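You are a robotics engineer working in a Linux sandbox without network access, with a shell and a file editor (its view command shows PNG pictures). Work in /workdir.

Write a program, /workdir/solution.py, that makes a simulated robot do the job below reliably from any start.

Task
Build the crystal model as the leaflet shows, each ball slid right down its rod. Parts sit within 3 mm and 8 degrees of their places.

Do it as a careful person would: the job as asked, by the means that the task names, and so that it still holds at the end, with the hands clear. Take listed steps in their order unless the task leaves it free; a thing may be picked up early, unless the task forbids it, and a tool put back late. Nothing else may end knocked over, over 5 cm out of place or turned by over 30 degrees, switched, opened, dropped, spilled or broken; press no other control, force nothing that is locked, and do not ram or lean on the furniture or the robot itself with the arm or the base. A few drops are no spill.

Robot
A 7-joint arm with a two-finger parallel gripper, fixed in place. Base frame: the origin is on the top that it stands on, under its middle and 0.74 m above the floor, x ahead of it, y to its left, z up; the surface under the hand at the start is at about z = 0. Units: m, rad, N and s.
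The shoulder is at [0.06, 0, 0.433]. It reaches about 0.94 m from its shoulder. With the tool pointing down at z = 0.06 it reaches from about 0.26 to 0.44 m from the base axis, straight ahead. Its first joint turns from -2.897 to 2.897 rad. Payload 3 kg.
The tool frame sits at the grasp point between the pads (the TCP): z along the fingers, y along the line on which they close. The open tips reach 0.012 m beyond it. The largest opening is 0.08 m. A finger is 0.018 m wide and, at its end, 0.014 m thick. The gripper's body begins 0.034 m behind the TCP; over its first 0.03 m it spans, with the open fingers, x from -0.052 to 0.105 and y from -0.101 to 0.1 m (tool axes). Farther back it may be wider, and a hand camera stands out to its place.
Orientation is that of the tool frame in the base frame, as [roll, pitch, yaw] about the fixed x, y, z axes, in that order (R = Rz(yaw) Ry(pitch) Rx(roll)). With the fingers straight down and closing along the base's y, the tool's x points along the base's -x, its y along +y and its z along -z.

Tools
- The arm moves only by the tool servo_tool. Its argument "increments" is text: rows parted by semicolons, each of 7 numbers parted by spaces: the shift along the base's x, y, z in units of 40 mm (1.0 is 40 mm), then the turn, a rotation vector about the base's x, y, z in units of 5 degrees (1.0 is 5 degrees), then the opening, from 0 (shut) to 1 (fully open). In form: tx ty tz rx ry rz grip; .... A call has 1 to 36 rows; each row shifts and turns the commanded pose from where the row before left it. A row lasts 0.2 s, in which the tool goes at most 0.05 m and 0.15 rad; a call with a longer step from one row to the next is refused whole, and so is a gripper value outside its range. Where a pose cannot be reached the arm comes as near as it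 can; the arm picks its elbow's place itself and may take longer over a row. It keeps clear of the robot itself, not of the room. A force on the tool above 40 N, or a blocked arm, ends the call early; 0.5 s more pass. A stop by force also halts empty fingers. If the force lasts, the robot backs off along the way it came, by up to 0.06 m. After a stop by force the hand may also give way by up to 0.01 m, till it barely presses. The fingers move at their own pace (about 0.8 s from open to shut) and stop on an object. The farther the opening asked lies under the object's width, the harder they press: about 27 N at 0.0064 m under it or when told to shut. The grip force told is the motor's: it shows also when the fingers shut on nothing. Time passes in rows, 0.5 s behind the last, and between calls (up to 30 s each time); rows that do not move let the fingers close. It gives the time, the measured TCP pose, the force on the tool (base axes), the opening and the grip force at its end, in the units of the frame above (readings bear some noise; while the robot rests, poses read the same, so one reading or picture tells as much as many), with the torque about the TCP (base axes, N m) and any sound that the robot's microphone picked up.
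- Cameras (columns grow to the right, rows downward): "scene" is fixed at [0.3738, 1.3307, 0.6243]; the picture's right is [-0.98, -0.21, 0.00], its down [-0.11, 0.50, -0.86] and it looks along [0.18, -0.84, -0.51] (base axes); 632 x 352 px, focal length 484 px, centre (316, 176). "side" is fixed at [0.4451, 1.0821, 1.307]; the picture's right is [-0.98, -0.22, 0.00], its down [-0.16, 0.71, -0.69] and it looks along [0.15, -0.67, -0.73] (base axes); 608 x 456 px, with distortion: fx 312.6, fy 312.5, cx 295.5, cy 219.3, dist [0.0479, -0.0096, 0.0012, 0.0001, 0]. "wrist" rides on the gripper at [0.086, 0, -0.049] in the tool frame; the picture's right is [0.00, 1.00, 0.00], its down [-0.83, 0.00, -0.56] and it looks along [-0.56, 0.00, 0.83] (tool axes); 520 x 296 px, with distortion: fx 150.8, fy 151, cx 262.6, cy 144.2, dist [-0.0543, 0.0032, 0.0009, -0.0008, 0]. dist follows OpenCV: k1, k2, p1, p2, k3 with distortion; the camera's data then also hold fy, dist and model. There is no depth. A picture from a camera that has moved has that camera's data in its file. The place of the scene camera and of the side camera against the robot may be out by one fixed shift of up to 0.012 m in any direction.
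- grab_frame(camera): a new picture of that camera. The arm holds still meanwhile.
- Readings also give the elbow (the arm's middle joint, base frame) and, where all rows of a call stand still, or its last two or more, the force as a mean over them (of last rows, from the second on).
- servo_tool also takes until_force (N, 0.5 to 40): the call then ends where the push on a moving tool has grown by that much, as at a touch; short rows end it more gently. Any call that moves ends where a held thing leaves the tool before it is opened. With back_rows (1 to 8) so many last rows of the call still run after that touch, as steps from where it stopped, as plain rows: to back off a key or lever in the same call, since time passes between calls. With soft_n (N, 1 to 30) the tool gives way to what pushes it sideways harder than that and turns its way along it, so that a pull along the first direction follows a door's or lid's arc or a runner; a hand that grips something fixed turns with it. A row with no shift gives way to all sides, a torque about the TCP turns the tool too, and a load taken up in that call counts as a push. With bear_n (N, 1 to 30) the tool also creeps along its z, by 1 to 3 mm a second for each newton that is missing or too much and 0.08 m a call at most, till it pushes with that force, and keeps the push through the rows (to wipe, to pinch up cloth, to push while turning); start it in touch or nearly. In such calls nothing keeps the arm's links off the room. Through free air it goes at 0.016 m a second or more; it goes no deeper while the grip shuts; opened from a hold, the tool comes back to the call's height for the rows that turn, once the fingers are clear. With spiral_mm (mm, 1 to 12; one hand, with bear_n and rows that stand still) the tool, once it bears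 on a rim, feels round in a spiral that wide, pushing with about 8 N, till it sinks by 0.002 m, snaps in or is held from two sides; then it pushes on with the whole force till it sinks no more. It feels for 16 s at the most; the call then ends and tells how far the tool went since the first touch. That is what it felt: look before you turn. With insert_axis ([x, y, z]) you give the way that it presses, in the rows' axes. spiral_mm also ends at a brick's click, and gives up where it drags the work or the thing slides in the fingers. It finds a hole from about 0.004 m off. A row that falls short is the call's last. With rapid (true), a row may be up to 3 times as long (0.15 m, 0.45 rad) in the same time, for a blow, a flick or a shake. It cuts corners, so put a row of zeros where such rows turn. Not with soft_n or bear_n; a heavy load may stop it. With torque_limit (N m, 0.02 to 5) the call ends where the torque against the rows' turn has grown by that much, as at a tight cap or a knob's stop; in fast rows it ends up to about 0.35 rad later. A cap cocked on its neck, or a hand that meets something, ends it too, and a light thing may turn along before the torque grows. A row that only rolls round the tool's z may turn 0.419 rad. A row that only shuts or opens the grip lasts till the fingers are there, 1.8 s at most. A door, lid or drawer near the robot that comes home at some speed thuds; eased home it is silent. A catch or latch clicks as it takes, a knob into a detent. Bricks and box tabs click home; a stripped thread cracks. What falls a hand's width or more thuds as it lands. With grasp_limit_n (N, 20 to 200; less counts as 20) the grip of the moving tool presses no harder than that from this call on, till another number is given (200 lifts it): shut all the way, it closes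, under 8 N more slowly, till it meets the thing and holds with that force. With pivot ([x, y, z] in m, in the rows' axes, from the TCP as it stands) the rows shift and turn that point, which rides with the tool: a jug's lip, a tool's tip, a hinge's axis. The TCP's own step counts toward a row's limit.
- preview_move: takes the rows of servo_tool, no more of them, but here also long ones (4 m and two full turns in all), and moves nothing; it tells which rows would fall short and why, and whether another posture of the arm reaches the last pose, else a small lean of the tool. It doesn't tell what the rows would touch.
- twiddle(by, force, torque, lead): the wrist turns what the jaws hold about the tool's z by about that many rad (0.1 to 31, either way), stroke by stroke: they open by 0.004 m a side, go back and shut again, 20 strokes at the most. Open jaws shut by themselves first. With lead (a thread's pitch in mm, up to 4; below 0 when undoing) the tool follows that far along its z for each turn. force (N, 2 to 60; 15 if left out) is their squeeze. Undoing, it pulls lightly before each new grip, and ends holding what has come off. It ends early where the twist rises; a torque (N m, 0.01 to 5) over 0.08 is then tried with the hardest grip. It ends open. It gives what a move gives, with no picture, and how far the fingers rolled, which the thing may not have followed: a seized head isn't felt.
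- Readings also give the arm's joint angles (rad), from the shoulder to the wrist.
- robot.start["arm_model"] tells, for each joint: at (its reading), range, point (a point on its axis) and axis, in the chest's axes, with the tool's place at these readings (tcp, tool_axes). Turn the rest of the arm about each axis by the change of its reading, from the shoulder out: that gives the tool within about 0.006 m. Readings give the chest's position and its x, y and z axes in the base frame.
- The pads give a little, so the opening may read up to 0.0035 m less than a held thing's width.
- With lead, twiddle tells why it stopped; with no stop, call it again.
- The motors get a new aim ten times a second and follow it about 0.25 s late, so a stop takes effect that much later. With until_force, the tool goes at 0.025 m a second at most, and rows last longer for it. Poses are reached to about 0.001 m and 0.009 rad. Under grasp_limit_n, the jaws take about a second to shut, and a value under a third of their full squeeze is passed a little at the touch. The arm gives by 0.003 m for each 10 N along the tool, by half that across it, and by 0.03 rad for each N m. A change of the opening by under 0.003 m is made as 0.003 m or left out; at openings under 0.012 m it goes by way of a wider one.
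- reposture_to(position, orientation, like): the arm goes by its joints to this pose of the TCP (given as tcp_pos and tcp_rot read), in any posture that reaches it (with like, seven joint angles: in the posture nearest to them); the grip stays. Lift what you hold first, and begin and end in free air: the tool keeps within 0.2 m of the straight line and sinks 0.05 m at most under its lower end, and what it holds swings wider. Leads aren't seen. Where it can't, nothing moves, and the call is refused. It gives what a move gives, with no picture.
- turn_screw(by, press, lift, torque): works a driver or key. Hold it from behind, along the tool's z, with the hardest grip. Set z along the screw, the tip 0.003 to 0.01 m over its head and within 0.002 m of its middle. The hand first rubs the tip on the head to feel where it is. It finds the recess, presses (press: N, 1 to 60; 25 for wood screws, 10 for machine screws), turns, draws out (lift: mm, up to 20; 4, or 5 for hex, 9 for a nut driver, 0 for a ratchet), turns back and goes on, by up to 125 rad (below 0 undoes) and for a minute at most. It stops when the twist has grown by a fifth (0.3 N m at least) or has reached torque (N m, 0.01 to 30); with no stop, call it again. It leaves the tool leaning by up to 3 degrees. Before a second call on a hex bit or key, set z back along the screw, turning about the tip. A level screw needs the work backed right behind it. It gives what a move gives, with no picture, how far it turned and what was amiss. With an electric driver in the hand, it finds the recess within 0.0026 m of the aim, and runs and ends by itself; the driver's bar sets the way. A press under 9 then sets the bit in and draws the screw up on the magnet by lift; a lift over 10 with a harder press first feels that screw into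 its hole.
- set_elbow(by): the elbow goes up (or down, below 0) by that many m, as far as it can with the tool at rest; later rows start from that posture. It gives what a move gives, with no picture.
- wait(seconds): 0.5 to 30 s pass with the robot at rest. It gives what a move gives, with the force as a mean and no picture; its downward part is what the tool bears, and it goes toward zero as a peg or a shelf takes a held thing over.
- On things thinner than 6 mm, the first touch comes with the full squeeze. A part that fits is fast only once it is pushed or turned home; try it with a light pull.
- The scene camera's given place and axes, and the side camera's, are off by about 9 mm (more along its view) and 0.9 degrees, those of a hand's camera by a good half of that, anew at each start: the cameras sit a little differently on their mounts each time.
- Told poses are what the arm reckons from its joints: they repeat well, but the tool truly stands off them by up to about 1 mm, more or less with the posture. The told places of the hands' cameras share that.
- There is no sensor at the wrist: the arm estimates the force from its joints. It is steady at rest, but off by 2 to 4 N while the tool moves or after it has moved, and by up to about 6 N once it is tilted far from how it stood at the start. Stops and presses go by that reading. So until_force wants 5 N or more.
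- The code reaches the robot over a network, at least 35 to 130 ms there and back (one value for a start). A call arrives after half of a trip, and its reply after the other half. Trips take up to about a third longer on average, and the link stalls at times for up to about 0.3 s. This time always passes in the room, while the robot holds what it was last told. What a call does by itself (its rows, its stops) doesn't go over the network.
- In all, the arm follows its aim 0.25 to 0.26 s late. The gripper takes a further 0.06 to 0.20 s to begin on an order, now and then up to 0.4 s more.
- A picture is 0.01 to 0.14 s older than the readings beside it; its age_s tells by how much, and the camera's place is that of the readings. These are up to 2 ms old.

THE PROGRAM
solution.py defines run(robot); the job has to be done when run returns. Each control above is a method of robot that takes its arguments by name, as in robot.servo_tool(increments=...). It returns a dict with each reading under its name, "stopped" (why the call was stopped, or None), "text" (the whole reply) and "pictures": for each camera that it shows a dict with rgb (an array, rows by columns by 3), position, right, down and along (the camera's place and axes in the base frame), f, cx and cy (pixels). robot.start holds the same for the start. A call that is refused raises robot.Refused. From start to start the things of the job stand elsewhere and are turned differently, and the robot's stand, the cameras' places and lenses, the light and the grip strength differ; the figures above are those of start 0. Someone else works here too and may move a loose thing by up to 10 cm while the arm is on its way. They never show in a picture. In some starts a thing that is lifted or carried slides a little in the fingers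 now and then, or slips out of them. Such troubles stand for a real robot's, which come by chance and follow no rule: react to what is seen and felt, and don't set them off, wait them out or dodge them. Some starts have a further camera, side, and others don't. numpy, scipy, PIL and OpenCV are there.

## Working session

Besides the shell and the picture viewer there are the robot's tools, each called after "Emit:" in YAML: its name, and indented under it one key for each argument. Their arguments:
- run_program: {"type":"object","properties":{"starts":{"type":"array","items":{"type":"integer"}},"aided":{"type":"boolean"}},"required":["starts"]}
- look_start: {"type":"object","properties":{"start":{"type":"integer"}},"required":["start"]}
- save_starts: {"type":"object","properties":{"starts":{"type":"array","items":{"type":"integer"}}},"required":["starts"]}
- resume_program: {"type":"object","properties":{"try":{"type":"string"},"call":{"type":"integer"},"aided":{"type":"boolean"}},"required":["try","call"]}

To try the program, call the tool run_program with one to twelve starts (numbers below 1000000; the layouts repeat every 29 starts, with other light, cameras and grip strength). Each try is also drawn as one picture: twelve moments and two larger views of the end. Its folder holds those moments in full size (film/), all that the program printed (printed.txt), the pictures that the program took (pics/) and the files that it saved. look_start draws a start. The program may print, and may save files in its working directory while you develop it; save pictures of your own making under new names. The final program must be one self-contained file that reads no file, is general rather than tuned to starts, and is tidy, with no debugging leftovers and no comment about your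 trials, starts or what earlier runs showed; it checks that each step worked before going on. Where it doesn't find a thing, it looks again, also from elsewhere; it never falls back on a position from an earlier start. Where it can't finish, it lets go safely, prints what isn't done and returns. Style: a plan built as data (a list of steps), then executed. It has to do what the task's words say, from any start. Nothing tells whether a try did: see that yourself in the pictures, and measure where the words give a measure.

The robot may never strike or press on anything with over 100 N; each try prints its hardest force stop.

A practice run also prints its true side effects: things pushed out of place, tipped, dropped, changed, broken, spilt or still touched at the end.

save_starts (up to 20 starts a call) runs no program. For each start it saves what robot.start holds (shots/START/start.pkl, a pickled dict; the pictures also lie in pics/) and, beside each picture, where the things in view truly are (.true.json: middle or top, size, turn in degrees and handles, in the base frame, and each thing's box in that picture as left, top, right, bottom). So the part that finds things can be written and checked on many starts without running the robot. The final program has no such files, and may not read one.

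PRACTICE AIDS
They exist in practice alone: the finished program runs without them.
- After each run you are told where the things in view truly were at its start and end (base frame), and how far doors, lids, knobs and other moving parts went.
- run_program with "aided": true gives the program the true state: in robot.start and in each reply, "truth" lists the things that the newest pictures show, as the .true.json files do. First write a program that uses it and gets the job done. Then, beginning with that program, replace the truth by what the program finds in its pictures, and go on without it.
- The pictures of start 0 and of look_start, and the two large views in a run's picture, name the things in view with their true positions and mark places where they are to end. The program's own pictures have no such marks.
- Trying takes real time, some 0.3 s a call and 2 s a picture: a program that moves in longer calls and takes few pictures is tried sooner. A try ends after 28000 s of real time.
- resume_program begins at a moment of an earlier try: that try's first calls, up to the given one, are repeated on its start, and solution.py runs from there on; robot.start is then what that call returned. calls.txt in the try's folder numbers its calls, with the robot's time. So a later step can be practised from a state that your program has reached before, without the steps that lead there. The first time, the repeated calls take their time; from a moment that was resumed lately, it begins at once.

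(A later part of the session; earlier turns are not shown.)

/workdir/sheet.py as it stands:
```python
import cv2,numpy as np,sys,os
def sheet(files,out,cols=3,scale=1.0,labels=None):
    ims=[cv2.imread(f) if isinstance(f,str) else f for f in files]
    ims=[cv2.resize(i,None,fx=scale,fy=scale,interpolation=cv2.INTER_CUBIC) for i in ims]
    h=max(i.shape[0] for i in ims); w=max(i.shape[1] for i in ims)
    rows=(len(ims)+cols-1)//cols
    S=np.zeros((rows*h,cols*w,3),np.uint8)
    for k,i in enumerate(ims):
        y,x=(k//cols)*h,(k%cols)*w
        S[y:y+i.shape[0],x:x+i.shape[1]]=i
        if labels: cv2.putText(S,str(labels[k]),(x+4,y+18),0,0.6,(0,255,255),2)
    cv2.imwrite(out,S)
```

```bash
cd /workdir && cat src/f_base.py src/g_scene.py
```

```text
# ---------------------------------------------------------------- the bench from above

class Chart:
    """A square grid on the bench round a middle point."""
    CELL, COUNT = 0.004, 320
    LEVELS = np.arange(0, 0.44, 0.008)

    def __init__(self, middle):
        self.corner = middle * LEVEL - self.CELL * self.COUNT / 2 * LEVEL
        x, y = np.meshgrid(np.arange(self.COUNT), np.arange(self.COUNT), indexing="ij")
        self.points = self.corner + self.CELL * np.stack([x, y, 0 * x], -1)

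    def at(self, layer, points):
        """The values of a flat layer, or of one with a third axis for the LEVELS."""
        cells = ((points - self.corner) / [self.CELL, self.CELL, self.LEVELS[1]])[..., :layer.ndim]
        values = ndimage.map_coordinates(layer, cells.reshape(-1, layer.ndim).T, order=1, mode="nearest")
        return values.reshape(points.shape[:-1])

    def distances(self, tops):
        """How far each cell is, at each of the LEVELS, from columns of these heights; below zero within them."""
        def within(mask):
            return np.minimum(cv2.distanceTransform(np.uint8(mask), cv2.DIST_L2, 5) * self.CELL, 1)

        levels = self.LEVELS.astype(np.float32)
        beside = np.stack([within(tops <= level) for level in levels], -1)
        return np.stack([np.hypot(beside[..., :k + 1], levels[k::-1]).min(-1)
                         - np.clip(tops - level, 0, within(tops > level)) for k, level in enumerate(levels)], -1)

    def tints(self, view, height):
        """Log brightness, redness and blueness of the plane at this height against the bench's; NaN where unseen."""
        points = self.points + height * UP
        rgb = np.log(view.sample(view.rgb, points) + 3)
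        layer = np.stack([rgb[..., 1], rgb[..., 0] - rgb[..., 1], rgb[..., 2] - rgb[..., 1]], -1)
        seen = view.shows(points) & (unit(view.place - points)[..., 2] > 0.5)
        usual = layer[seen & (np.abs(reach_of(points) - 0.72) < 0.16) & (length(points - view.place) < 0.75)]
        if len(usual) < 500:
            return np.full_like(layer, np.nan)
        bench = np.median(usual[usual[:, 0] > np.percentile(usual[:, 0], 30)], 0)
        return np.where(seen[..., None], layer - bench, np.nan)

    def colours(self, views, height):
        """The median of the views' tints."""
        layers = np.sort([self.tints(view, height) for view in views], 0)
        count = np.isfinite(layers).sum(0, keepdims=True)
        low, high = (np.take_along_axis(layers, np.maximum(k, 0), 0)[0] for k in ((count - 1) // 2, count // 2))
        return np.nan_to_num((low + high) / 2).astype(np.float32)

    def grounds(self, views, seeds):
        """For each view, where it shows the bare bench that reaches to the seeds, and where the floor beyond."""
        def patches(mask, sources):
            labels, _ = ndimage.label(ndimage.binary_erosion(mask, np.ones((3, 3))))
            seeded = (np.bincount(labels.ravel(), sources.ravel()) > 30) & (np.bincount(labels.ravel()) > 800)
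            return ndimage.binary_dilation(seeded[labels] & (labels > 0), np.ones((5, 5)))

        tints, reach = np.array([self.tints(view, 0.0) for view in views]), reach_of(self.points)
        bright, red, blue = np.moveaxis(tints, -1, 0)
        even = np.array([view.sample(view.slope, self.points) < 0.035 for view in views])
        bench = even & (red - blue < 0.04) & (np.abs(blue) < 0.07) & (bright > -0.7)
        floor = even & (np.abs(tints - np.nanmedian(tints[:, reach > 1.05], (0, 1))) < [0.35, 0.035, 0.035]).all(-1)
        return (np.array([patches(mask, seeds) for mask in bench]),
                np.array([patches(mask, reach > 0.9) for mask in floor]))

    def carve(self, views, grounds):
        """For each cell, the lowest height through which two views have seen the ground."""
        tops = np.full(self.points.shape[:2], np.inf)
        for height in self.LEVELS[self.LEVELS < 0.27][::-1]:
            through = 0
            for view, ground in zip(views, grounds):
                eye, gain = (view.place - self.corner)[1::-1] / self.CELL, 1 - height / view.place[2]
                shrink = np.column_stack([gain * np.eye(2), (1 - gain) * eye])
                through = through + cv2.warpAffine(ground.astype(np.float32), shrink, ground.shape) * (gain > 0.1)
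            tops[through > 1.5] = height
        return tops

    def rectangles(self, layer, half, wanted):
        """The best places (score, middle, yaw) of rectangles in which the layer is higher than round about."""
        size = int((length(half) + 0.025) / self.CELL)
        local = self.CELL * np.stack(np.meshgrid(*2 * [np.arange(-size, size + 1)], indexing="ij"), -1)
        yaws, scores = np.arange(0, np.pi / 2 if half[0] == half[1] else np.pi, np.radians(3)), []
        for yaw in yaws:
            x, y = np.moveaxis(local @ turn(yaw * UP)[:2, :2], -1, 0)
            sides = []
            for out, along, (far, wide) in ((x, y, half), (-x, y, half), (y, x, half[::-1]), (-y, x, half[::-1])):
                kernel = (far - out) * np.exp(-((out - far) / 0.008) ** 2) * (np.abs(along) < wide)
                inner, outer = np.maximum(kernel, 0), np.maximum(-kernel, 0)
                sides.append(cv2.filter2D(layer, -1, inner / inner.sum() - outer / outer.sum()))
            scores.append(0.5 * np.min(sides, 0) + 0.5 * np.mean(sides, 0))
        scores, found = np.array(scores) * (np.abs(reach_of(self.points) - 0.69) < 0.18), []
        for _ in range(wanted):
            k, i, j = np.unravel_index(np.argmax(scores), scores.shape)
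            found.append((scores[k, i, j], self.points[i, j], yaws[k]))
            scores[:, length(self.points - self.points[i, j]) < 2 * half[1]] = 0
        return found


# ---------------------------------------------------------------- the model's base

def plate_marks(view, place, axes, blobs, reach):
    """Points on the plate's outline: (point, way across the edge, offset seen that way, weight)."""
    out = np.repeat(heading(np.arange(4) * np.pi / 2), 20, 0) @ axes.T
    along = np.cross(axes[:, 2], out)
    points = place + PLATE_HALF * out + np.tile(np.linspace(-0.078, 0.078, 20), 4)[:, None] * along
    points = points + axes[:, 2] * np.where(dot(view.place - points, out) < 0, PLATE_TOP, PLATE_FOOT)[:, None]
    way = unit(np.cross(along, points - view.place))
    way *= np.sign(dot(way, out))[:, None]
    pixel = view.pixel(points)
    steps = np.arange(-reach - 2, reach + 2.1, 0.25)
    line = points[:, None] + (pixel[:, None] * steps)[..., None] * way[:, None]
    light = np.mean([view.sample(view.light, line + s * along[:, None]).sum(-1) for s in (-0.002, 0, 0.002)], 0)
    rise = np.diff(light, axis=1)
    first = np.argmax(np.diff(np.log(light + 0.01), axis=1), 1)
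    rise = rise * (np.abs(np.arange(rise.shape[1]) - first[:, None] - 1) < 8)
    strength = rise.max(1) / (np.take_along_axis(light, first[:, None], 1)[:, 0] + 0.01)
    good = view.shows(points, blobs) & view.frames(line).all(1) & (strength > 0.06)
    offset = peak(rise, steps[:-1] + 0.125) * pixel
    return points[good], way[good], offset[good], 1 / (0.35 * pixel[good])


def rod_marks(view, place, axes, bare_from, blobs, reach):
    """Points on the middle lines of the rods where these are bare, in the form of plate_marks."""
    local = np.array([[*tip[:2], z] for tip, low in zip(TIPS, bare_from)
                      for z in np.arange(tip[2] - 0.006, low + 0.004, -0.005)])
    points = place + local @ axes.T
    way = np.cross(axes[:, 2], unit(points - view.place))
    slant, way = length(way), unit(way)
    pixel = view.pixel(points)
    steps = np.arange(-reach - 1, reach + 1.1, 0.25)
    half = np.maximum(ROD_RADIUS, 1.1 * pixel)[:, None]
    edges = []
    for side in (-half, half):
        line = points[:, None] + (side + pixel[:, None] * steps)[..., None] * way[:, None]
        light = np.mean([view.sample(view.light, line + s * axes[:, 2]) for s in (-0.002, 0, 0.002)], 0)
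        edges.append(length(np.diff(light, axis=1)) / (length(light).mean(1, keepdims=True) + 0.02))
    both = np.sqrt(edges[0] * edges[1])
    good = view.shows(points, blobs) & (slant > 0.25) & (both.max(1) > 0.035)
    offset = peak(both, steps[:-1] + 0.125, span=5) * pixel
    return points[good], way[good], offset[good], 1 / (0.4 * pixel[good])


def fit_base(views, place, axes, bare_from, blobs):
    """The base's pose refined on its edges and rods, and the share of the marks that agree with it."""
    for reach in (6.0, 3.0, 1.5, 1.5):
        marks = [plate_marks(view, place, axes, b, reach) for view, b in zip(views, blobs)]
        if reach < 4:
            marks += [rod_marks(view, place, axes, bare_from, b, min(reach, 2.0)) for view, b in zip(views, blobs)]
        points, way, offset, weight = (np.concatenate(column) for column in zip(*marks))
        if len(points) < 20:
            return place, axes, 0.0
        slopes = np.hstack([way, np.cross(points - place, way)])
        lean = np.cross(axes[:, 2], UP)
        priors, wanted = np.eye(6)[2:5] / np.array([[0.001], [0.0012], [0.0012]]), np.r_[0, 0, -place[2], lean]
        change = np.zeros(6)
        for scale in (3 * reach, 2 * reach, reach, 1.5, 1.5):
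            trust = weight / np.hypot(1, (offset - slopes @ change) * weight / scale)
            change = np.linalg.lstsq(np.vstack([slopes * trust[:, None], priors]),
                                     np.r_[offset * trust, priors @ wanted], rcond=None)[0]
        place, axes = place + change[:3], turn(change[3:]) @ axes
    return place, axes, np.mean(np.abs(offset - slopes @ change) * weight < 1.5)


# ---------------------------------------------------------------- what is on the bench

class Scene:
    """The loose parts, the base with what is on its rods, and the heights that the arm has to stay over."""

    def __init__(self):
        self.parts, self.trays = [], []
        self.stacks = [[] for _ in TIPS]
        self.base_place, self.base_axes = None, None
        self.chart = self.relief = self.steps = self.distances = self.room = None
        self.blocked_poses = []

    @property
    def steps_done(self):
        return sum(map(len, self.stacks))

    def free_rods(self, step):
        return tuple(rod for rod in step.rods if step not in self.stacks[rod])

    def on_rod(self, rod, step):
        return Part(step.kind, TIPS[rod] * LEVEL + step.height * UP, UP).moved(self.base_place, self.base_axes)

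    def tip(self, rod):
        return self.base_place + self.base_axes @ TIPS[rod]

    def others(self, part):
        """The loose parts but for this one."""
        return [other for other in self.parts if part is None or length(other.centre - part.centre) > 0.012]

    def missing(self, colour, held):
        """How many of the balls of a colour that are still needed aren't known."""
        known = self.parts + ([held] if held else [])
        needed = sum(step.kind.colour == colour for step in PLAN[self.steps_done:])
        return needed - sum(part.kind.colour == colour for part in known)

    def part_blobs(self, without=None):
        mounted = [self.on_rod(rod, step) for rod, stack in enumerate(self.stacks) for step in stack]
        return np.concatenate([part.blobs() for part in self.others(without) + mounted] + [np.zeros((0, 4))])

    def obstacles(self, without=None, rod=None):
        """Spheres for all that stands on the bench, but for one part or one rod; parts are drawn out downward."""
        rods = [[*(self.tip(k) - depth * UP), ROD_RADIUS] for k in range(len(TIPS)) if k != rod
                for depth in (0.002, 0.009, 0.018, 0.03, 0.045, 0.06, 0.08, 0.1, 0.125, 0.15)]
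        pegs = [[*(peg + (PEG_TOP - 0.003) * UP), 0.003] for middle, axes in self.trays for peg in middle + PEGS @ axes.T
                if without is None or length((peg - without.centre) * LEVEL) > 0.012]
        parts = self.part_blobs(without)
        return np.concatenate([parts, parts - [0, 0, 0.025, 0], np.array(rods + pegs)])

    def gaps(self, points, radius=0.0, weight=1.0):
        """How far spheres are from the relief. Its tall parts are a cautious guess, so a shortfall counts less."""
        over = weight * (points[..., 2] - radius - self.chart.at(self.steps, points))
        beside = self.chart.at(self.distances, points) - radius
        return np.minimum(over, np.maximum(beside, 0.15 * beside))

    def refit_base(self, views, held=None):
        """Refines the base's pose where it still stands about there."""
        bare_from = [stack[-1].height + stack[-1].kind.above if stack else low
                     for stack, low in zip(self.stacks, COLLARS)]
        blobs = [np.concatenate([self.part_blobs()] + ([held.moved(v.tool_place, v.tool_axes).blobs()] if held else []))
                 for v in views]
        place, axes, agreement = fit_base(views, self.base_place, self.base_axes, bare_from, blobs)
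        note("   base", (place + axes @ TIPS[0] - self.tip(0)) * 1000, agreement)  # DBG
        if agreement > 0.6:
            self.base_place, self.base_axes = place, axes
        return agreement > 0.6

    def map(self, views, sightings, step):
        """Finds everything anew, and sees whether the step's part is on a rod. False where the base isn't found."""
        balls = locate_balls(views, sightings)
        centres = [centre for _, centre in balls]
        self.chart = self.chart or Chart(polar(0.66, np.mean([bearing(view.place) for view in views]), 0))
        colours = self.chart.colours(views, 0.01)
        if not self.find_base(views, colours):
            return False
        found = self.chart.rectangles(np.clip(colours[..., 1] - colours[..., 2], 0, 0.2), TRAY_HALF, 2)
        self.trays = [self.tray(middle, yaw, centres) for score, middle, yaw in found if score > 0.04]
        self.map_bench(views, centres)
        for rod in self.free_rods(step):
            centre, support = locate_ball(views, step.kind.colour, self.on_rod(rod, step).centre)
            if support > 1.6 and length(centre - self.on_rod(rod, step).centre) < 0.003:
                self.stacks[rod].append(step)
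                break
        self.parts, others = [], []
        for colour, centre in balls:
            taken = np.concatenate([self.part_blobs()[:, :3]] + [[other] for _, other in others])
            if self.chart.at(self.relief, centre) < 0.03 and length(taken - centre).min(initial=1) > 0.016:
                stemmed = standing_stem(colour, centre, views)
                if stemmed:
                    self.parts.append(stemmed)
                else:
                    others.append((colour, centre))
        blobs = self.part_blobs()
        self.parts += [identify(colour, centre, views, blobs) for colour, centre in others]
        return True

    def clues(self, views, colour):
        """A few places where several views show this colour and no known part explains it; the likeliest first."""
        ground = self.chart.points[(self.relief < 0.1) & in_reach(self.chart.points)]
        points = np.concatenate([ground + height * UP for height in (0.016, 0.032, 0.048)])
        hits = np.array([view.sample(view.masks[colour], points) * view.frames(points) for view in views])
        points, hits, blobs = points[hits.sum(0) > 1.2], hits[:, hits.sum(0) > 1.2], self.part_blobs()
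        seen = np.array([view.shows(points, blobs) for view in views])
        unexplained = (length(points[:, None] - blobs[:, :3]) > blobs[:, 3] + 0.01).all(1)
        score, found = unexplained * (hits * seen).sum(0) / (seen.sum(0) + 1), []
        while len(found) < 3 and score.max(initial=0) > 0.35:
            near = length(points - points[np.argmax(score)]) < 0.035
            found.append(np.average(points[near], 0, score[near] ** 4))
            note("   clue", colour, found[-1], score.max())  # DBG
            score[near] = 0
        return found

    def find_base(self, views, colours):
        _, place, yaw = self.chart.rectangles(-np.clip(colours[..., 0], -0.8, 0), np.full(2, PLATE_HALF), 1)[0]
        options = [turn((yaw + k * np.pi / 2) * UP) for k in range(4)]
        before = options[0] if self.base_axes is None else self.base_axes
        self.base_place, self.base_axes = place, max(options, key=lambda axes: axes[:, 0] @ before[:, 0])
        return self.refit_base(sorted(views, key=lambda view: length(view.place - place))[:5])

    @staticmethod
    def tray(middle, yaw, centres):
        """A tray's frame, the way round in which more balls sit on its pegs."""
        def seated(axes):
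            return sum(length((middle + PEGS @ axes.T - centre) * LEVEL).min() < 0.008 for centre in centres)

        return middle, max(turn(yaw * UP), turn((yaw + np.pi) * UP), key=seated)

    def map_bench(self, views, balls):
        """Wherever the views haven't seen through to the bench, a tray or the base, something tall may stand."""
        def outside(middle, axes, half):
            return (np.abs(((points - middle) @ axes)[..., :2]) - half).max(-1)

        points = self.chart.points
        base = outside(self.base_place, self.base_axes, PLATE_HALF)
        trays = np.min([outside(*tray, TRAY_HALF) for tray in self.trays] + [np.ones_like(base)], 0)
        ball = length((points[:, :, None] - balls) * LEVEL).min(-1)
        known = (base < 0.025) | (trays < 0.014) | (ball < 0.02)
        bench, floor = self.chart.grounds(views, (np.minimum(base, trays) < 0.04) & ~known)
        tops = np.minimum(self.chart.carve(views, bench | floor), np.where(reach_of(points) < 0.53, 0.28, 0.165))
        tops *= ~known & (tops > np.where(ball < 0.04, 0.13, 0.01))
        tops = np.minimum(tops, self.leaflet(points[ndimage.binary_dilation(tops == 0) & (tops > 0)]))
        self.relief = np.max([tops, PLATE_TOP * (base < 0.004), TRAY_TOP * (trays < 0.004)], 0)
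        self.steps = np.where(self.relief > 0.06, 0, self.relief)
        self.distances = self.chart.distances(self.relief - self.steps)
        self.room = ndimage.distance_transform_edt((self.relief == 0) & (known | bench.any(0))) * Chart.CELL

    def leaflet(self, outline):
        """Heights that the leaflet stays under: it leans back from the straight edge that faces the base."""
        outline = outline[(reach_of(outline) < 0.62) & (length(outline - self.base_place) < 0.42)]
        if len(outline) < 50:
            return np.inf
        fronts = heading(bearing(self.base_place) + np.radians(np.arange(-45, 46)))
        offsets = fronts @ outline.T
        counts = np.array([(np.abs(row[:, None] - row) < 0.004).sum(1) for row in offsets])
        k, i = np.unravel_index(np.argmax(counts), counts.shape)
        side, depth = np.cross(UP, fronts[k]), offsets[k, i] - self.chart.points @ fronts[k]
        along = np.sort(outline[np.abs(offsets[k] - offsets[k, i]) < 0.008] @ side)
        foot = max(np.split(along, np.flatnonzero(np.diff(along) > 0.04) + 1), key=len)
        note("   leaflet", np.degrees(azimuth(fronts[k])), offsets[k, i], foot[0], foot[-1], np.ptp(foot))  # DBG
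        behind = (depth > 0) & (np.abs(self.chart.points @ side - (foot[0] + foot[-1]) / 2) < np.ptp(foot) / 2)
        return np.where(behind & (0.7 < np.ptp(foot) / LEAFLET_WIDTH < 1.1), 0.012 + LEAFLET_SLOPE * depth, np.inf)

    def unchanged(self, view, near):
        """Whether the base and the balls round a point are seen where they were, with none added."""
        rim = self.base_place + (0.073 * np.clip(1.5 * circle(UP, 32), -1, 1) + PLATE_TOP * UP) @ self.base_axes.T
        shades = view.sample(view.shade, rim)[view.shows(rim, self.part_blobs())]
        if len(shades) > 12: note("   plate", len(shades), np.ptp(np.percentile(shades, [20, 80])))  # DBG
        if len(shades) > 12 and np.ptp(np.percentile(shades, [20, 80])) > 1.3:
            return False
        known = [part for part in self.parts if length((part.centre - near) * LEVEL) < 0.16]
        for part in known:
            toward = part.centre + 1.2 * part.kind.radius * unit(view.place - part.centre)
            rim = toward + 0.7 * part.kind.radius * circle(unit(view.place - part.centre), 6)
            if view.shows(rim, self.part_blobs(part)).all():
                seen = sight(view, part.centre, part.kind.colour)
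                if not seen or seen.miss(part.centre) > 0.004:
                    note("   gone", part.kind.name, part.centre, seen and seen.miss(part.centre))  # DBG
                    return False
        balls = self.part_blobs()[:, :3]
        for seen in (seen for each in BALL_HEIGHTS.items() for seen in find_balls(view, *each)):
            if seen.support > 0.6 and length((seen.centre - near) * LEVEL) < 0.16:
                if self.chart.at(self.relief, seen.centre) < 0.03 and seen.miss(balls).min() > 0.008:
                    note("   new", seen.colour, seen.centre)  # DBG
                    return False
        return True
```

```bash
cd /workdir && cat src/h_plan.py src/h_route.py src/a_idbg.py build.sh; cat dev/ed.py dev/n.sh dev/t_turn.py dev/t_stem.py
```

```text
# ---------------------------------------------------------------- choosing poses

YAWS = np.radians(np.arange(0, 360, 5))
PICK_TILTS = np.radians(np.arange(0, 41, 5))
TURN_TILTS = np.radians(np.arange(-26, 50, 5))
CARRY_TILTS = TURN_TILTS[1:]
TRAVEL_HEIGHT = 0.235
COMFORT = 0.008


@dataclass
class Move:
    """The tool axes to take a part; if it goes on the bench, the spot and the tool axes there. See margin for `room`."""
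    room: float
    part: Part = None
    axes: np.ndarray = None
    spot: np.ndarray = None
    turned: np.ndarray = None


def best_move(moves):
    return max(moves, key=lambda move: move.room, default=Move(-np.inf))


def hand_boxes(opening):
    """Rows of (x from, x to, |y| from, |y| to, z from, z to) in the tool frame; the first is a fingertip."""
    gap = opening / 2
    return np.array([[-0.009, 0.009, gap, gap + 0.015, -0.008, 0.012],
                     [-0.0105, 0.0105, gap, gap + 0.021, -0.022, -0.008],
                     [-0.0105, 0.0105, gap, gap + 0.0265, -0.036, -0.022],
                     [-0.022, 0.022, -0.101, 0.101, -0.05, -0.034],
                     [-0.027, 0.027, -0.105, 0.105, -0.07, -0.05],
                     [-0.032, 0.032, -0.105, 0.105, -0.127, -0.07],
                     [-0.052, -0.025, -0.018, 0.018, -0.085, -0.045],
                     [0.08, 0.108, -0.014, 0.014, -0.075, -0.045],
                     [0.03, 0.09, -0.008, 0.008, -0.11, -0.06],
                     [-0.045, 0.045, -0.095, 0.095, -0.16, -0.1]])


def hand_gaps(scene, places, axes, opening, obstacles):
    """The least distance of the hand from the obstacles and the relief, for each pose."""
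    obstacles = obstacles[length((obstacles[:, :3] - places.mean(0)) * LEVEL) < 0.25 + np.ptp(places, axis=0).max()]
    local = ((obstacles[:, :3] - places[:, None]) @ axes).astype(np.float32)
    local[..., 1] = np.abs(local[..., 1])
    gaps = []
    for k, box in enumerate(hand_boxes(opening).astype(np.float32)):
        outside = np.maximum(box[::2] - local, local - box[1::2])
        gap = length(np.maximum(outside, 0)) + np.minimum(outside.max(-1), 0) - obstacles[:, 3]
        edge = np.linspace(*box[2:4], int((box[3] - box[2]) / 0.02) + 2)
        corners = np.array([[x, sign * y, box[5]] for x in box[:2] for y in edge for sign in (1, -1)])
        points = places[:, None] + corners @ axes.transpose(0, 2, 1)
        gaps += [gap.min(1, initial=1.0), scene.gaps(points, weight=2.5 if k == 0 else 1.0).min(1)]
    return np.min(gaps, 0)


def sphere_gaps(scene, centres, radii, obstacles):
    """The same for a set of spheres at each pose."""
    gaps = length(centres[:, :, None] - obstacles[:, :3]) - obstacles[:, 3] - radii[:, None]
    return np.minimum(gaps.min((1, 2), initial=1.0), scene.gaps(centres, radii).min(1))


def robot_gaps(scene, places, axes, forearm, opening, obstacles):
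    """The same for the hand, the wrist and the forearm."""
    wrist = places[:, None] - np.array([[0.17], [HAND_LENGTH]]) * axes[:, None, :, 2]
    arm = sphere_gaps(scene, np.concatenate([wrist, forearm], 1), np.r_[0.065, 0.065, FOREARM_BLOBS[:, 2]],
                      obstacles[obstacles[:, 2] > 0.07])
    return np.minimum(arm, hand_gaps(scene, places, axes, opening, obstacles))


def margin(scene, places, axes, opening, obstacles):
    """How safely the hand can come down to these poses: 1 and more is comfortable, below 0 it touches."""
    shape = places.shape[:-1]
    places, axes = places.reshape(-1, 3), np.broadcast_to(axes, shape + (3, 3)).reshape(-1, 3, 3)
    posture = posture_for(places, axes)
    above = posture_for(places * LEVEL + np.maximum(places[:, 2:] + 0.06, TRAVEL_HEIGHT + 0.03) * UP, axes)
    gaps = robot_gaps(scene, places, axes, posture.forearm, opening, obstacles)
    ease = np.minimum(posture.ease, above.ease)
    room = np.minimum(gaps / COMFORT, np.where(ease > 0, ease, 4 * ease - 1))
    for place, blocked in scene.blocked_poses:
        alike = (length((places - place) * LEVEL) < 0.02) & ((axes * blocked).sum((1, 2)) > 1 + 2 * np.cos(0.3))
        room = np.where(alike, np.minimum(room, 0.3) - 0.3, room)
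    return room.reshape(shape)


def tool_place(part, axes):
    """Where the TCP has to be to take the part with these tool axes."""
    if not part.hold:
        return part.centre - (0.004 if part.kind.radius < 0.017 else 0.002) * axes[..., 2]
    place = part.grip_point - 0.003 * axes[..., 2]
    fingertip = place[..., 2] + 0.012 * axes[..., 2, 2] - 0.009 * np.abs(axes[..., 2, 0])
    floor = part.centre[2] - part.kind.depth(part.axis[2])
    return place + np.maximum(floor + 0.003 - fingertip, 0)[..., None] * UP


def in_hand(part, axes):
    return part.within(tool_place(part, axes), axes)


def opening_for(part):
    return part.width + (0.014 if part.hold else 0.009)


def insertion(kind):
    """How far a part goes on its rod before the fingers let go."""
    return 0.026 if kind.stemmed else 0.0125


def pick_margins(scene, part, axes):
    own_stems = part.blobs()[1:] if not part.hold else np.zeros((0, 4))
    return margin(scene, tool_place(part, axes), axes, opening_for(part), np.vstack([scene.obstacles(part), own_stems]))


def thread_margins(scene, part, rod, held_mouth, axes):
    """Margins at the end of threading, for a part whose lower mouth is at `held_mouth` in the tool frame."""
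    places = scene.tip(rod) - insertion(part.kind) * UP - (axes @ held_mouth[..., None])[..., 0]
    return margin(scene, places, axes, opening_for(part), scene.obstacles(rod=rod))


def choose_pick(scene, parts, rods):
    """The move for one of these upright parts that leaves most room at the pick and at one of the rods."""
    parts, axes = [replace(part, hold=part.kind.hold) for part in parts], tool_axes(YAWS[:, None], PICK_TILTS)
    mouths = (parts[0].mouth - tool_place(parts[0], axes))[..., None, :] @ axes
    at_rod = np.max([thread_margins(scene, parts[0], rod, mouths[..., 0, :], axes) for rod in rods], (0, 1))
    options = []
    for part in parts:
        room = np.minimum(pick_margins(scene, part, axes), at_rod)
        score = np.minimum(room, 1) + 0.1 * np.minimum(room, 3) - 0.3 * np.abs(PICK_TILTS - np.radians(15))
        best = np.unravel_index(np.argmax(score), score.shape)
        # Far parts go first where they can: the centre rod takes them with the hand at any tilt.
        far = 4 * (reach_of(part.centre) - 0.7) * (rods == CENTRE and room[best] > 0.35)
        options.append((score[best] + far, Move(room[best], part, axes[best])))
    return max(options, key=lambda option: option[0])[1]


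def upright_axes(held, yaws):
    """Tool axes, turned about the vertical by `yaws`, with which the held part stands upright."""
    level = tool_axes(0.0, 0.0)
    return turn(yaws[:, None] * UP) @ turn_onto(level @ held.axis, UP) @ level


def choose_rod(scene, held, rods, pose):
    """The rod and tool axes with most room, a good view of the base and little turning: (margin, rod, axes)."""
    axes, options = upright_axes(held, YAWS), []
    for rod in rods:
        room = thread_margins(scene, held, rod, held.mouth, axes)
        inward = unit((scene.tip(0) - scene.tip(rod)) * LEVEL)
        roll = posture_for(scene.tip(rod) - axes @ held.mouth, axes).joints[:, 6] - posture_for(*pose).joints[6]
        score = np.minimum(room, 1) + 0.1 * np.minimum(room, 2) + 0.08 * axes[..., 0] @ inward - 0.04 * np.abs(roll)
        options.append((score.max(), room[np.argmax(score)], rod, axes[np.argmax(score)]))
    return max(options, key=lambda option: option[0])[1:]


def free_spots(scene, part):
    """Places on the bare bench, well within reach and away from everything but this part."""
    points, room = scene.chart.points[::8, ::8].reshape(-1, 3), scene.room[::8, ::8].ravel()
    others = length((points[:, None] - scene.part_blobs(part)[:, :3]) * LEVEL).min(1, initial=1.0)
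    score = np.minimum(np.minimum(room, others - 0.025), 0.07) - np.maximum(np.abs(reach_of(points) - 0.64) - 0.09, 0)
    score -= 0.02 * length(points - part.centre)
    best = np.argsort(-score)[:20]
    return points[best[score[best] > score.max() - 0.02]]


def resting_place(held, spot, axes):
    """Where the TCP is when the held part touches the bench with its middle over the spot."""
    kind, axis = held.kind, heading(0.0) if held.axis is None else axes @ held.axis
    middle = axes @ held.centre + (kind.above - kind.below) / 2 * axis * LEVEL
    return spot - middle + (kind.depth(axis[..., 2]) + 0.0005)[..., None] * UP


def choose_spot(scene, part, held, spots, turned, onward=np.inf):
    """Of these spots and tool axes, those with most room to set a part down: (margin, spot, axes)."""
    places = resting_place(held, spots[:, None], turned)
    room = np.minimum(margin(scene, places, turned, opening_for(held), scene.obstacles(part)), onward)
    spot, k = np.unravel_index(np.argmax(room), room.shape)
    return room[spot, k], spots[spot], turned[k]


def grips_along(part):
    """Ways to take a lying part with the closing line square to its bore: (part with the end to go up, yaw)."""
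    kind = part.kind
    ends = (part.axis, -part.axis) if kind.reversible else (part.axis,)
    if not kind.stemmed:
        return [(replace(part, axis=end), azimuth(side)) for end in ends for side in ends]
    holds = np.arange(kind.above - 0.012, 0.6 * kind.above, -0.01)
    return [(replace(part, axis=end, hold=hold), azimuth(-end)) for end in ends for hold in holds]


def choose_turn(scene, part):
    """The best move that takes a lying part and stands it on the bench."""
    spots, moves = free_spots(scene, part), []
    lowest, slack = (np.radians(-58), 0.001) if part.kind.stemmed else (TURN_TILTS[0], np.radians(18))
    for grip, yaw in grips_along(part):
        for axes, room in zip(tool_axes(yaw, TURN_TILTS), pick_margins(scene, grip, tool_axes(yaw, TURN_TILTS))):
            held = in_hand(grip, axes)
            wanted = np.arctan2(held.axis[0], -held.axis[2])
            tilt = np.clip(wanted, lowest, TURN_TILTS[-1])
            if room > max(0, best_move(moves).room) and abs(wanted - tilt) < slack:
                there, spot, turned = choose_spot(scene, part, held, spots, tool_axes(YAWS[::2], tilt))
                moves.append(Move(min(room, there, 0.8) - 0.5 * abs(wanted - tilt), grip, axes, spot, turned))
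    return best_move(moves)


def choose_carry(scene, part):
    """The best move that takes a part as it is to a handier spot, and a lying one round to a handier heading."""
    spots, yaws, onward = free_spots(scene, part), YAWS[::2], np.inf
    grips = [(replace(part, hold=part.kind.hold * part.upright), tool_axes(YAWS[:, None], CARRY_TILTS))]
    if part.axis is not None and not part.upright:
        lies, onward = azimuth(part.axis) + yaws, []
        for lie in (lies, lies + np.pi) if part.kind.reversible else (lies,):
            places = spots[:, None] + 0.03 * part.kind.stemmed * heading(lie) + 0.02 * UP
            onward.append(margin(scene, places, tool_axes(lie + np.pi, np.radians(45)), 0.04, scene.obstacles(part)))
        onward = np.max(onward, 0)
        grips += [(grip, tool_axes(yaw, CARRY_TILTS)) for grip, yaw in grips_along(part) if grip.hold]
    picks = []
    for grip, axes in grips:
        room = np.minimum(pick_margins(scene, grip, axes), 1) - 0.05 * np.abs(CARRY_TILTS)
        room -= 0.15 * (grip.hold and not part.upright)
        picks += [Move(score, grip, pick) for score, pick in zip(room.ravel(), axes.reshape(-1, 3, 3))]
    moves = []
    for pick in sorted(picks, key=lambda pick: -pick.room)[:12]:
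        turned = turn(yaws[:, None] * UP) @ pick.axes
        there, spot, turned = choose_spot(scene, part, in_hand(pick.part, pick.axes), spots, turned, onward)
        moves.append(replace(pick, room=min(there, pick.room + 0.01 * there), spot=spot, turned=turned))
    return best_move(moves)


def choose_look(scene, point, yaw, eye, nearest):
    """A tool pose for a low and close view of a point from one side, or None. `eye` is the camera's place on the tool."""
    tilts, distances = np.radians([-10, 0, 10, 20])[:, None], nearest + np.array([0, 0.03, 0.06, 0.1, 0.15, 0.2])
    axes = tool_axes(yaw, tilts + 0 * distances)
    places = point - axes @ eye - distances[:, None] * tool_axes(yaw, tilts - np.radians(42))[..., 2]
    usable = margin(scene, places, axes, 0.04, scene.obstacles()) > 1
    best = np.unravel_index(np.argmin(np.where(usable, distances + 0.2 * np.abs(tilts + 0.05), np.inf)), usable.shape)
    return (places[best], axes[best]) if usable[best] else None


# ---------------------------------------------------------------- carrying

def tracks(start, goal, vias):
    """Ways between two poses as seen from above, straight or by a further point: (places, tool axes) close together."""
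    spin = (azimuth(goal[1][:, 0]) - azimuth(start[1][:, 0])) % (2 * np.pi)
    nod = Rotation.from_matrix(turn(-spin * UP) @ goal[1] @ start[1].T).as_rotvec()
    for yaw, via, share in product((spin, spin - 2 * np.pi), [(start[0] + goal[0]) / 2, *vias], (0, 0.5, 1)):
        corners = np.array([[*start[0], 0], [*via, share], [*goal[0], 1]])
        legs = np.diff(corners, axis=0)
        counts = np.maximum(length(legs[:, :2]) / 0.02, legs[:, 3] * np.hypot(yaw, length(nod)) / 0.16).astype(int) + 1
        points = np.vstack([np.linspace(*corners[:2], counts[0] + 1), np.linspace(*corners[1:], counts[1] + 1)[1:]])
        yield points[:, :3] * LEVEL, turn(points[:, 3:] * yaw * UP) @ turn(points[:, 3:] * nod) @ start[1]


def carry_gaps(scene, held, places, axes, obstacles):
    """The room round the robot and the part in its hand, which may also sag or slide."""
    blobs = held.blobs()[::2]
    hanging = np.linspace(0, length(held.centre) + held.kind.below - held.kind.radius, 4)[1:, None] * UP
    centres = places[:, None] + blobs[:, :3] @ axes.transpose(0, 2, 1)
    radii = np.r_[blobs[:, 3], np.full(len(hanging), held.kind.radius)] + 0.012 * held.kind.stemmed
    return np.minimum(sphere_gaps(scene, np.concatenate([centres, places[:, None] - hanging], 1), radii, obstacles),
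                      robot_gaps(scene, places, axes, posture_for(places, axes).forearm, held.width, obstacles))


def lowest_heights(scene, held, places, axes, wanted):
    """The lowest heights at which these poses have the wanted room; infinite where there is none."""
    obstacles, heights = scene.obstacles() + [0, 0, 0, 0.005], np.full(len(places), 0.35)
    for step in 0.16 / 2 ** np.arange(6):
        heights -= step * (carry_gaps(scene, held, places + (heights - step)[:, None] * UP, axes, obstacles) > wanted)
    return np.where(heights < 0.35, heights, np.inf)


def plan_route(scene, held, start, goal):
    """Poses that take the held part to the goal, low over the near bench where it would fall softly; or None."""
    vias = scene.base_place + 0.145 * heading(bearing(scene.base_place) + np.radians([115, 145, 180, 215, 245]))
    vias = [via for via in vias if length((via - start[0]) * LEVEL) + length((via - goal[0]) * LEVEL)
            < length((goal[0] - start[0]) * LEVEL) + 0.2]
    ends = [robot_gaps(scene, place[None], axes[None], posture_for(place, axes).forearm[None], held.width,
                       np.zeros((0, 4)))[0] for place, axes in (start, goal)]
    routes = []
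    for places, axes in tracks(start, goal, vias):
        if posture_for(places + 0.12 * UP, axes).ease[1:-1].min() < 0:
            continue
        # Beside a tall thing at either end, it is enough not to come any nearer to it.
        wanted = np.min([np.where(length(places - place * LEVEL) < 0.05, min(gap - 0.0005, COMFORT), COMFORT)
                         for (place, _), gap in zip((start, goal), ends)], 0)
        heights = ndimage.maximum_filter1d(lowest_heights(scene, held, places, axes, wanted), 3)
        heights = np.r_[start[0][2], heights, goal[0][2]]
        heights = np.minimum(np.maximum.accumulate(heights), np.maximum.accumulate(heights[::-1])[::-1])
        if np.isfinite(heights).all():
            padded = np.r_[0, np.arange(len(places)), -1]
            places, axes = places[padded] + heights[:, None] * UP, axes[padded]
            if posture_for(places, axes).ease[1:-1].min() > 0:
                middles = (places[1:] + places[:-1]) / 2
                harm = (middles[:, 2] - length(held.centre)) * (1 + 10 * np.maximum(reach_of(middles) - 0.6, 0))
                routes.append((harm @ durations(places, axes, CARRY_SPEED), places, axes))
    return min(routes, key=lambda route: route[0])[1:] if routes else None
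def note(*a):  # DBG
    with np.printoptions(precision=4, suppress=True, linewidth=200, legacy="1.25"):  # DBG
        text = " ".join("%.3f" % v if isinstance(v, (float, np.floating)) else str(v) for v in a)  # DBG
    with open("notes.txt", "a") as f:  # DBG
        f.write(text + "\n")  # DBG
def record(*a):  # DBG
    import pickle  # DBG
    with open("looks.pkl", "ab") as f:  # DBG
        pickle.dump(a, f)  # DBG
#!/bin/bash
# ./build.sh [extra.py | final]
cd /workdir; cat src/*.py > sol.py
if [ "$1" = final ]; then grep -v '# DBG$' sol.py > solution.py; else cp sol.py solution.py; if [ -n "$1" ]; then cat $1 >> solution.py; fi; fi
def sub(f,a,b):
    s=open('/workdir/src/'+f).read(); assert s.count(a)==1,(f,s.count(a),a); open('/workdir/src/'+f,'w').write(s.replace(a,b))
def swap(f,start,end,new):
    s=open('/workdir/src/'+f).read(); i=s.index(start); j=s.index(end,i+1) if end else len(s); open('/workdir/src/'+f,'w').write(s[:i]+new+s[j:])
#!/bin/bash
# n.sh RUN START : notes, short
grep -v -e '^   id' -e '^   support' -e '^   st ' /workdir/runs/$(printf %03d $1)_start$2/notes.txt | sed 's/stopped in row [0-9]*: the force on the tool changed.*/STOP/; s/  */ /g; s/\[ /[/g; s/ \]/]/g; s/\(\.[0-9]\)[0-9][0-9][0-9]\b/\1/g' 
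import sys;sys.path.insert(0,'/workdir/dev')
from t_parts import *
rng=np.random.default_rng(1)
for s in [int(a) for a in sys.argv[1:]]:
    sc,m=cached(s);fix(sc)
    for kind in (RED,GREEN,BLUE,LONG_GREEN):
        out=[]
        for k in range(4):
            ok=(sc.room>0.03)&(reach_of(sc.chart.points)>0.56)&(reach_of(sc.chart.points)<0.72)&(np.abs(bearing(sc.chart.points)-bearing(sc.base_place))<0.5)
            c=sc.chart.points[ok][rng.integers(ok.sum())]+kind.radius*UP;a=heading(rng.uniform(0,6.28))
            a=unit(a+{RED:0.17,GREEN:0.17,BLUE:0.16,LONG_GREEN:-0.125}[kind]*UP)
            p=Part(kind,c,a);log=''
            for n in range(3):
                mv=choose_turn(sc,p)
                if mv.room>0.25: log+='T%.1f(%d>%d)'%(mv.room,*np.degrees(np.arcsin([mv.axes[2,0],mv.turned[2,0]])));break
                mv=choose_carry(sc,p);log+='c%.1f '%mv.room
                if mv.room<-0.6: break
                h=in_hand(mv.part,mv.axes);p=replace(h.moved(resting_place(h,mv.spot,mv.turned),mv.turned),hold=0.0)
            out.append(log)
        print(s,kind.name[:3],' | '.join(out))
import sys;sys.path.insert(0,'/workdir/dev')
from t_parts import *
def test(n,s,shots,label,only=None):
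    r=Run(n,s);views=[r.view(k) for k in shots];T=r.R[shots[-1]][1]
    balls=locate_balls(views,[x for v in views for x in find_balls(v,'green',0.023)])
    blobs=np.concatenate([np.zeros((0,4))]+[Part(LONG_GREEN,c,UP).blobs() for _,c in balls if standing_stem('green',c,views)])
    out=[]
    for _,c in balls:
        if standing_stem('green',c,views) or (only is not None and length(c-only)>0.03): continue
        V=nearest_views(views,c,blobs);axes=directions(UP,np.radians(110),0.07);axes=axes[axes[:,2]<0.8]
        if not V: continue
        o=stem_outline(V,LONG_GREEN,c,axes,blobs);m=stem_match(V,LONG_GREEN,c,axes,blobs);k=np.argmax(o+m)
        out.append('%.3f/%.3f%s'%(o[k],m[k],axes[k].round(2) if o[k]>0.08 else ''))
    print(n,s,label,' '.join(out))
if __name__=='__main__':
    test(19,0,range(87,98),'survey');test(19,0,range(122,133),'survey')
    for k in (98,133): test(19,0,range(k,k+5),'inspect',np.array([0.357,0.499,0.017]))
    for k in (103,108,117): test(19,0,range(k,k+5),'plain inspect')
    for k in (120,128,136,144): test(19,4,range(k,k+5),'plain inspect')
    for s in (0,4,13,14,17,24,11,20):
        r=Run(18,s);sc,m=cached(s)
        import rl;old=rl.Run.__init__
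        def init(self,n,st,e=m.error): old(self,n,st);self.mount.error=e
        rl.Run.__init__=init;test(18,s,survey_shots(18,s),'survey');rl.Run.__init__=old
```

```bash
cd /workdir && cat dev/rl.py dev/t_parts.py dev/smoke.py; ls runs | tail -30; ls /tmp/scene_*
```

```text
import sys,glob,json,pickle,re;sys.path.insert(0,'/workdir')
import numpy as np,cv2
from sheet import sheet
def rundir(n,s=None): return sorted(glob.glob('/workdir/runs/%03d_start%s'%(n,'*' if s is None else s)))[0]
def files(d): return sorted(glob.glob(d+'/pics/*_wrist.png'),key=lambda f:int(f.split('/')[-1].split('_')[0]))
def pic(f):
    j=json.load(open(f[:-3]+'json'));j['rgb']=cv2.imread(f)[...,::-1].copy();return j
def crop(f,box,z):
    x0,y0,x1,y1=box
    return cv2.resize(cv2.imread(f)[y0:y1,x0:x1],None,fx=z,fy=z,interpolation=cv2.INTER_CUBIC)
def main():
    # rl.py RUN[:START] out zoom x0,y0,x1,y1 cols shots...
    a=sys.argv;d=rundir(*[int(v) for v in a[1].split(':')]);F=files(d)
    box=[int(v) for v in a[4].split(',')];ks=[int(v) for v in a[6:]]
    sheet([crop(F[k],box,float(a[3])) for k in ks],a[2],int(a[5]),1.0,ks)
def records(d):
    out={}
    try: f=open(d+'/looks.pkl','rb')
    except FileNotFoundError: return out
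    while True:
        try: r=pickle.load(f);out[r[0]]=r
        except EOFError: return out
class Run:
    """views, truth and held part by shot number"""
    def __init__(s,n,start):
        import sol,os
        s.d=rundir(n,start);s.F=files(s.d);s.R=records(s.d);s.start=start
        p=f'/workdir/shots/{start}/start.pkl'
        s.mount=sol.Mount()
        if s.R and len(s.R[1])>6:
            for k in sorted(s.R): s.mount.learn(pic(s.F[k]),*s.R[k][6])
        else:
            st=pickle.load(open(p,'rb'));s.mount.learn(st['pictures']['wrist'],*sol.tool_pose(st))
        if s.R: s.mount.error=s.R[max(s.R)][2]
        s.K={k.name:k for k in (sol.RED,sol.BLUE,sol.GREEN,sol.LONG_GREEN)}
    def view(s,k):
        import sol;return sol.View(pic(s.F[k]),s.mount)
    def held(s,k):
        import sol;h=s.R[k][3];return h and sol.Part(s.K[h[0]],*h[1:])
    def truth(s,k,name,near):
        T=[t for t in s.R[k][1] if t['name']==name]
        return min(T,key=lambda t:np.linalg.norm(t['centre']-near)) if T else None
if __name__=='__main__': main()
import sys,time,pickle;sys.path.insert(0,'/workdir/dev')
from t_plan import *
from t_area import survey_shots
def cached(s,fresh=False):
    import os
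    f=f'/tmp/scene_{s}.pkl'
    if not fresh and os.path.exists(f): return pickle.load(open(f,'rb'))
    r,sc,views=scene_of(18,s,survey_shots(18,s))
    pickle.dump((sc,r.mount),open(f,'wb'));return sc,r.mount
def fix(sc):
    K={k.name:k for k in (RED,BLUE,GREEN,LONG_GREEN)}
    for p in sc.parts: p.kind=K[p.kind.name]
    return sc
if __name__=='__main__':
  fresh=sys.argv[1]=='f'
  for s in [int(a) for a in sys.argv[2:]]:
    sc,m=cached(s,fresh);fix(sc)
    out=[]
    for p in sorted(sc.parts,key=lambda p:p.kind.name):
        q=replace(p,hold=p.kind.hold*p.upright)
        axes=tool_axes(YAWS[::2,None],PICK_TILTS)
        a=pick_margins(sc,q,axes).max()
        rel,dis=sc.relief,sc.distances
        sc.relief=np.where(rel>0.021,0,rel);sc.distances=dis*0+1
        b=pick_margins(sc,q,axes).max();sc.relief,sc.distances=rel,dis
        out.append('%s%s%.2f:%.1f/%.1f'%(p.kind.name[0],'' if p.upright else '?',reach_of(p.centre),a,b))
    print(s,' '.join(out))
"""replays a run's pictures through solution.py with an ideal arm: smoke.py RUN[:START] [shots]"""
import sys,os,runpy;sys.path.insert(0,'/workdir/dev')
from rl import *
from scipy.spatial.transform import Rotation as Ro
d=rundir(*[int(v) for v in sys.argv[1].split(':')]);F=files(d);N=int(sys.argv[2]) if len(sys.argv)>2 else 15
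s=int(d.split('start')[-1]);st=pickle.load(open(f'/workdir/shots/{s}/start.pkl','rb'))
class End(BaseException):pass
class R:
    class Refused(Exception):pass
    start=st;k=0;p=np.array(st['tcp_pos']);R=Ro.from_euler('xyz',st['tcp_rot']);w=.08;asked=.08
    def r(s): return dict(tcp_pos=list(s.p),tcp_rot=list(s.R.as_euler('xyz')),contact_force=[0,0,0],gripper_width=s.w,gripper_force=0,stopped=None,text='',time_s=0.)
    def servo_tool(s,increments,**k):
        for row in increments.split(';'):
            v=np.array(row.split(),float);s.p=s.p+v[:3]*.04;s.R=Ro.from_rotvec(np.radians(v[3:6]*5))*s.R
            if v[6]>0: s.w=s.asked=v[6]*.08
            else: s.w=0.0125 if s.asked<.03 else s.asked-.011
        return s.r()
    def reposture_to(s,position,orientation,like): s.p=np.array(position);s.R=Ro.from_euler('xyz',orientation);return s.r()
    def wait(s,seconds): return s.r()
    def grab_frame(s,camera):
        s.k+=1
        if s.k>N: raise End
        return dict(pictures={'wrist':pic(F[s.k])})
os.makedirs('/tmp/sm',exist_ok=True);os.chdir('/tmp/sm');os.system('rm -f *')
try: runpy.run_path('/workdir/solution.py')['run'](R())
except End: print('smoke ok')
010_start23
010_start24
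010_start3
010_start4
010_start5
011_start0
011_start13
011_start23
011_start24
011_start3
011_start4
012_start0
013_start0
014_start0
015_start0
016_start0
017_start0
018_start0
018_start11
018_start13
018_start14
018_start17
018_start20
018_start24
018_start4
019_start0
019_start14
019_start24
019_start4
020_start24
/tmp/scene_0.pkl
/tmp/scene_11.pkl
/tmp/scene_13.pkl
/tmp/scene_14.pkl
/tmp/scene_17.pkl
/tmp/scene_20.pkl
/tmp/scene_24.pkl
/tmp/scene_4.pkl
```

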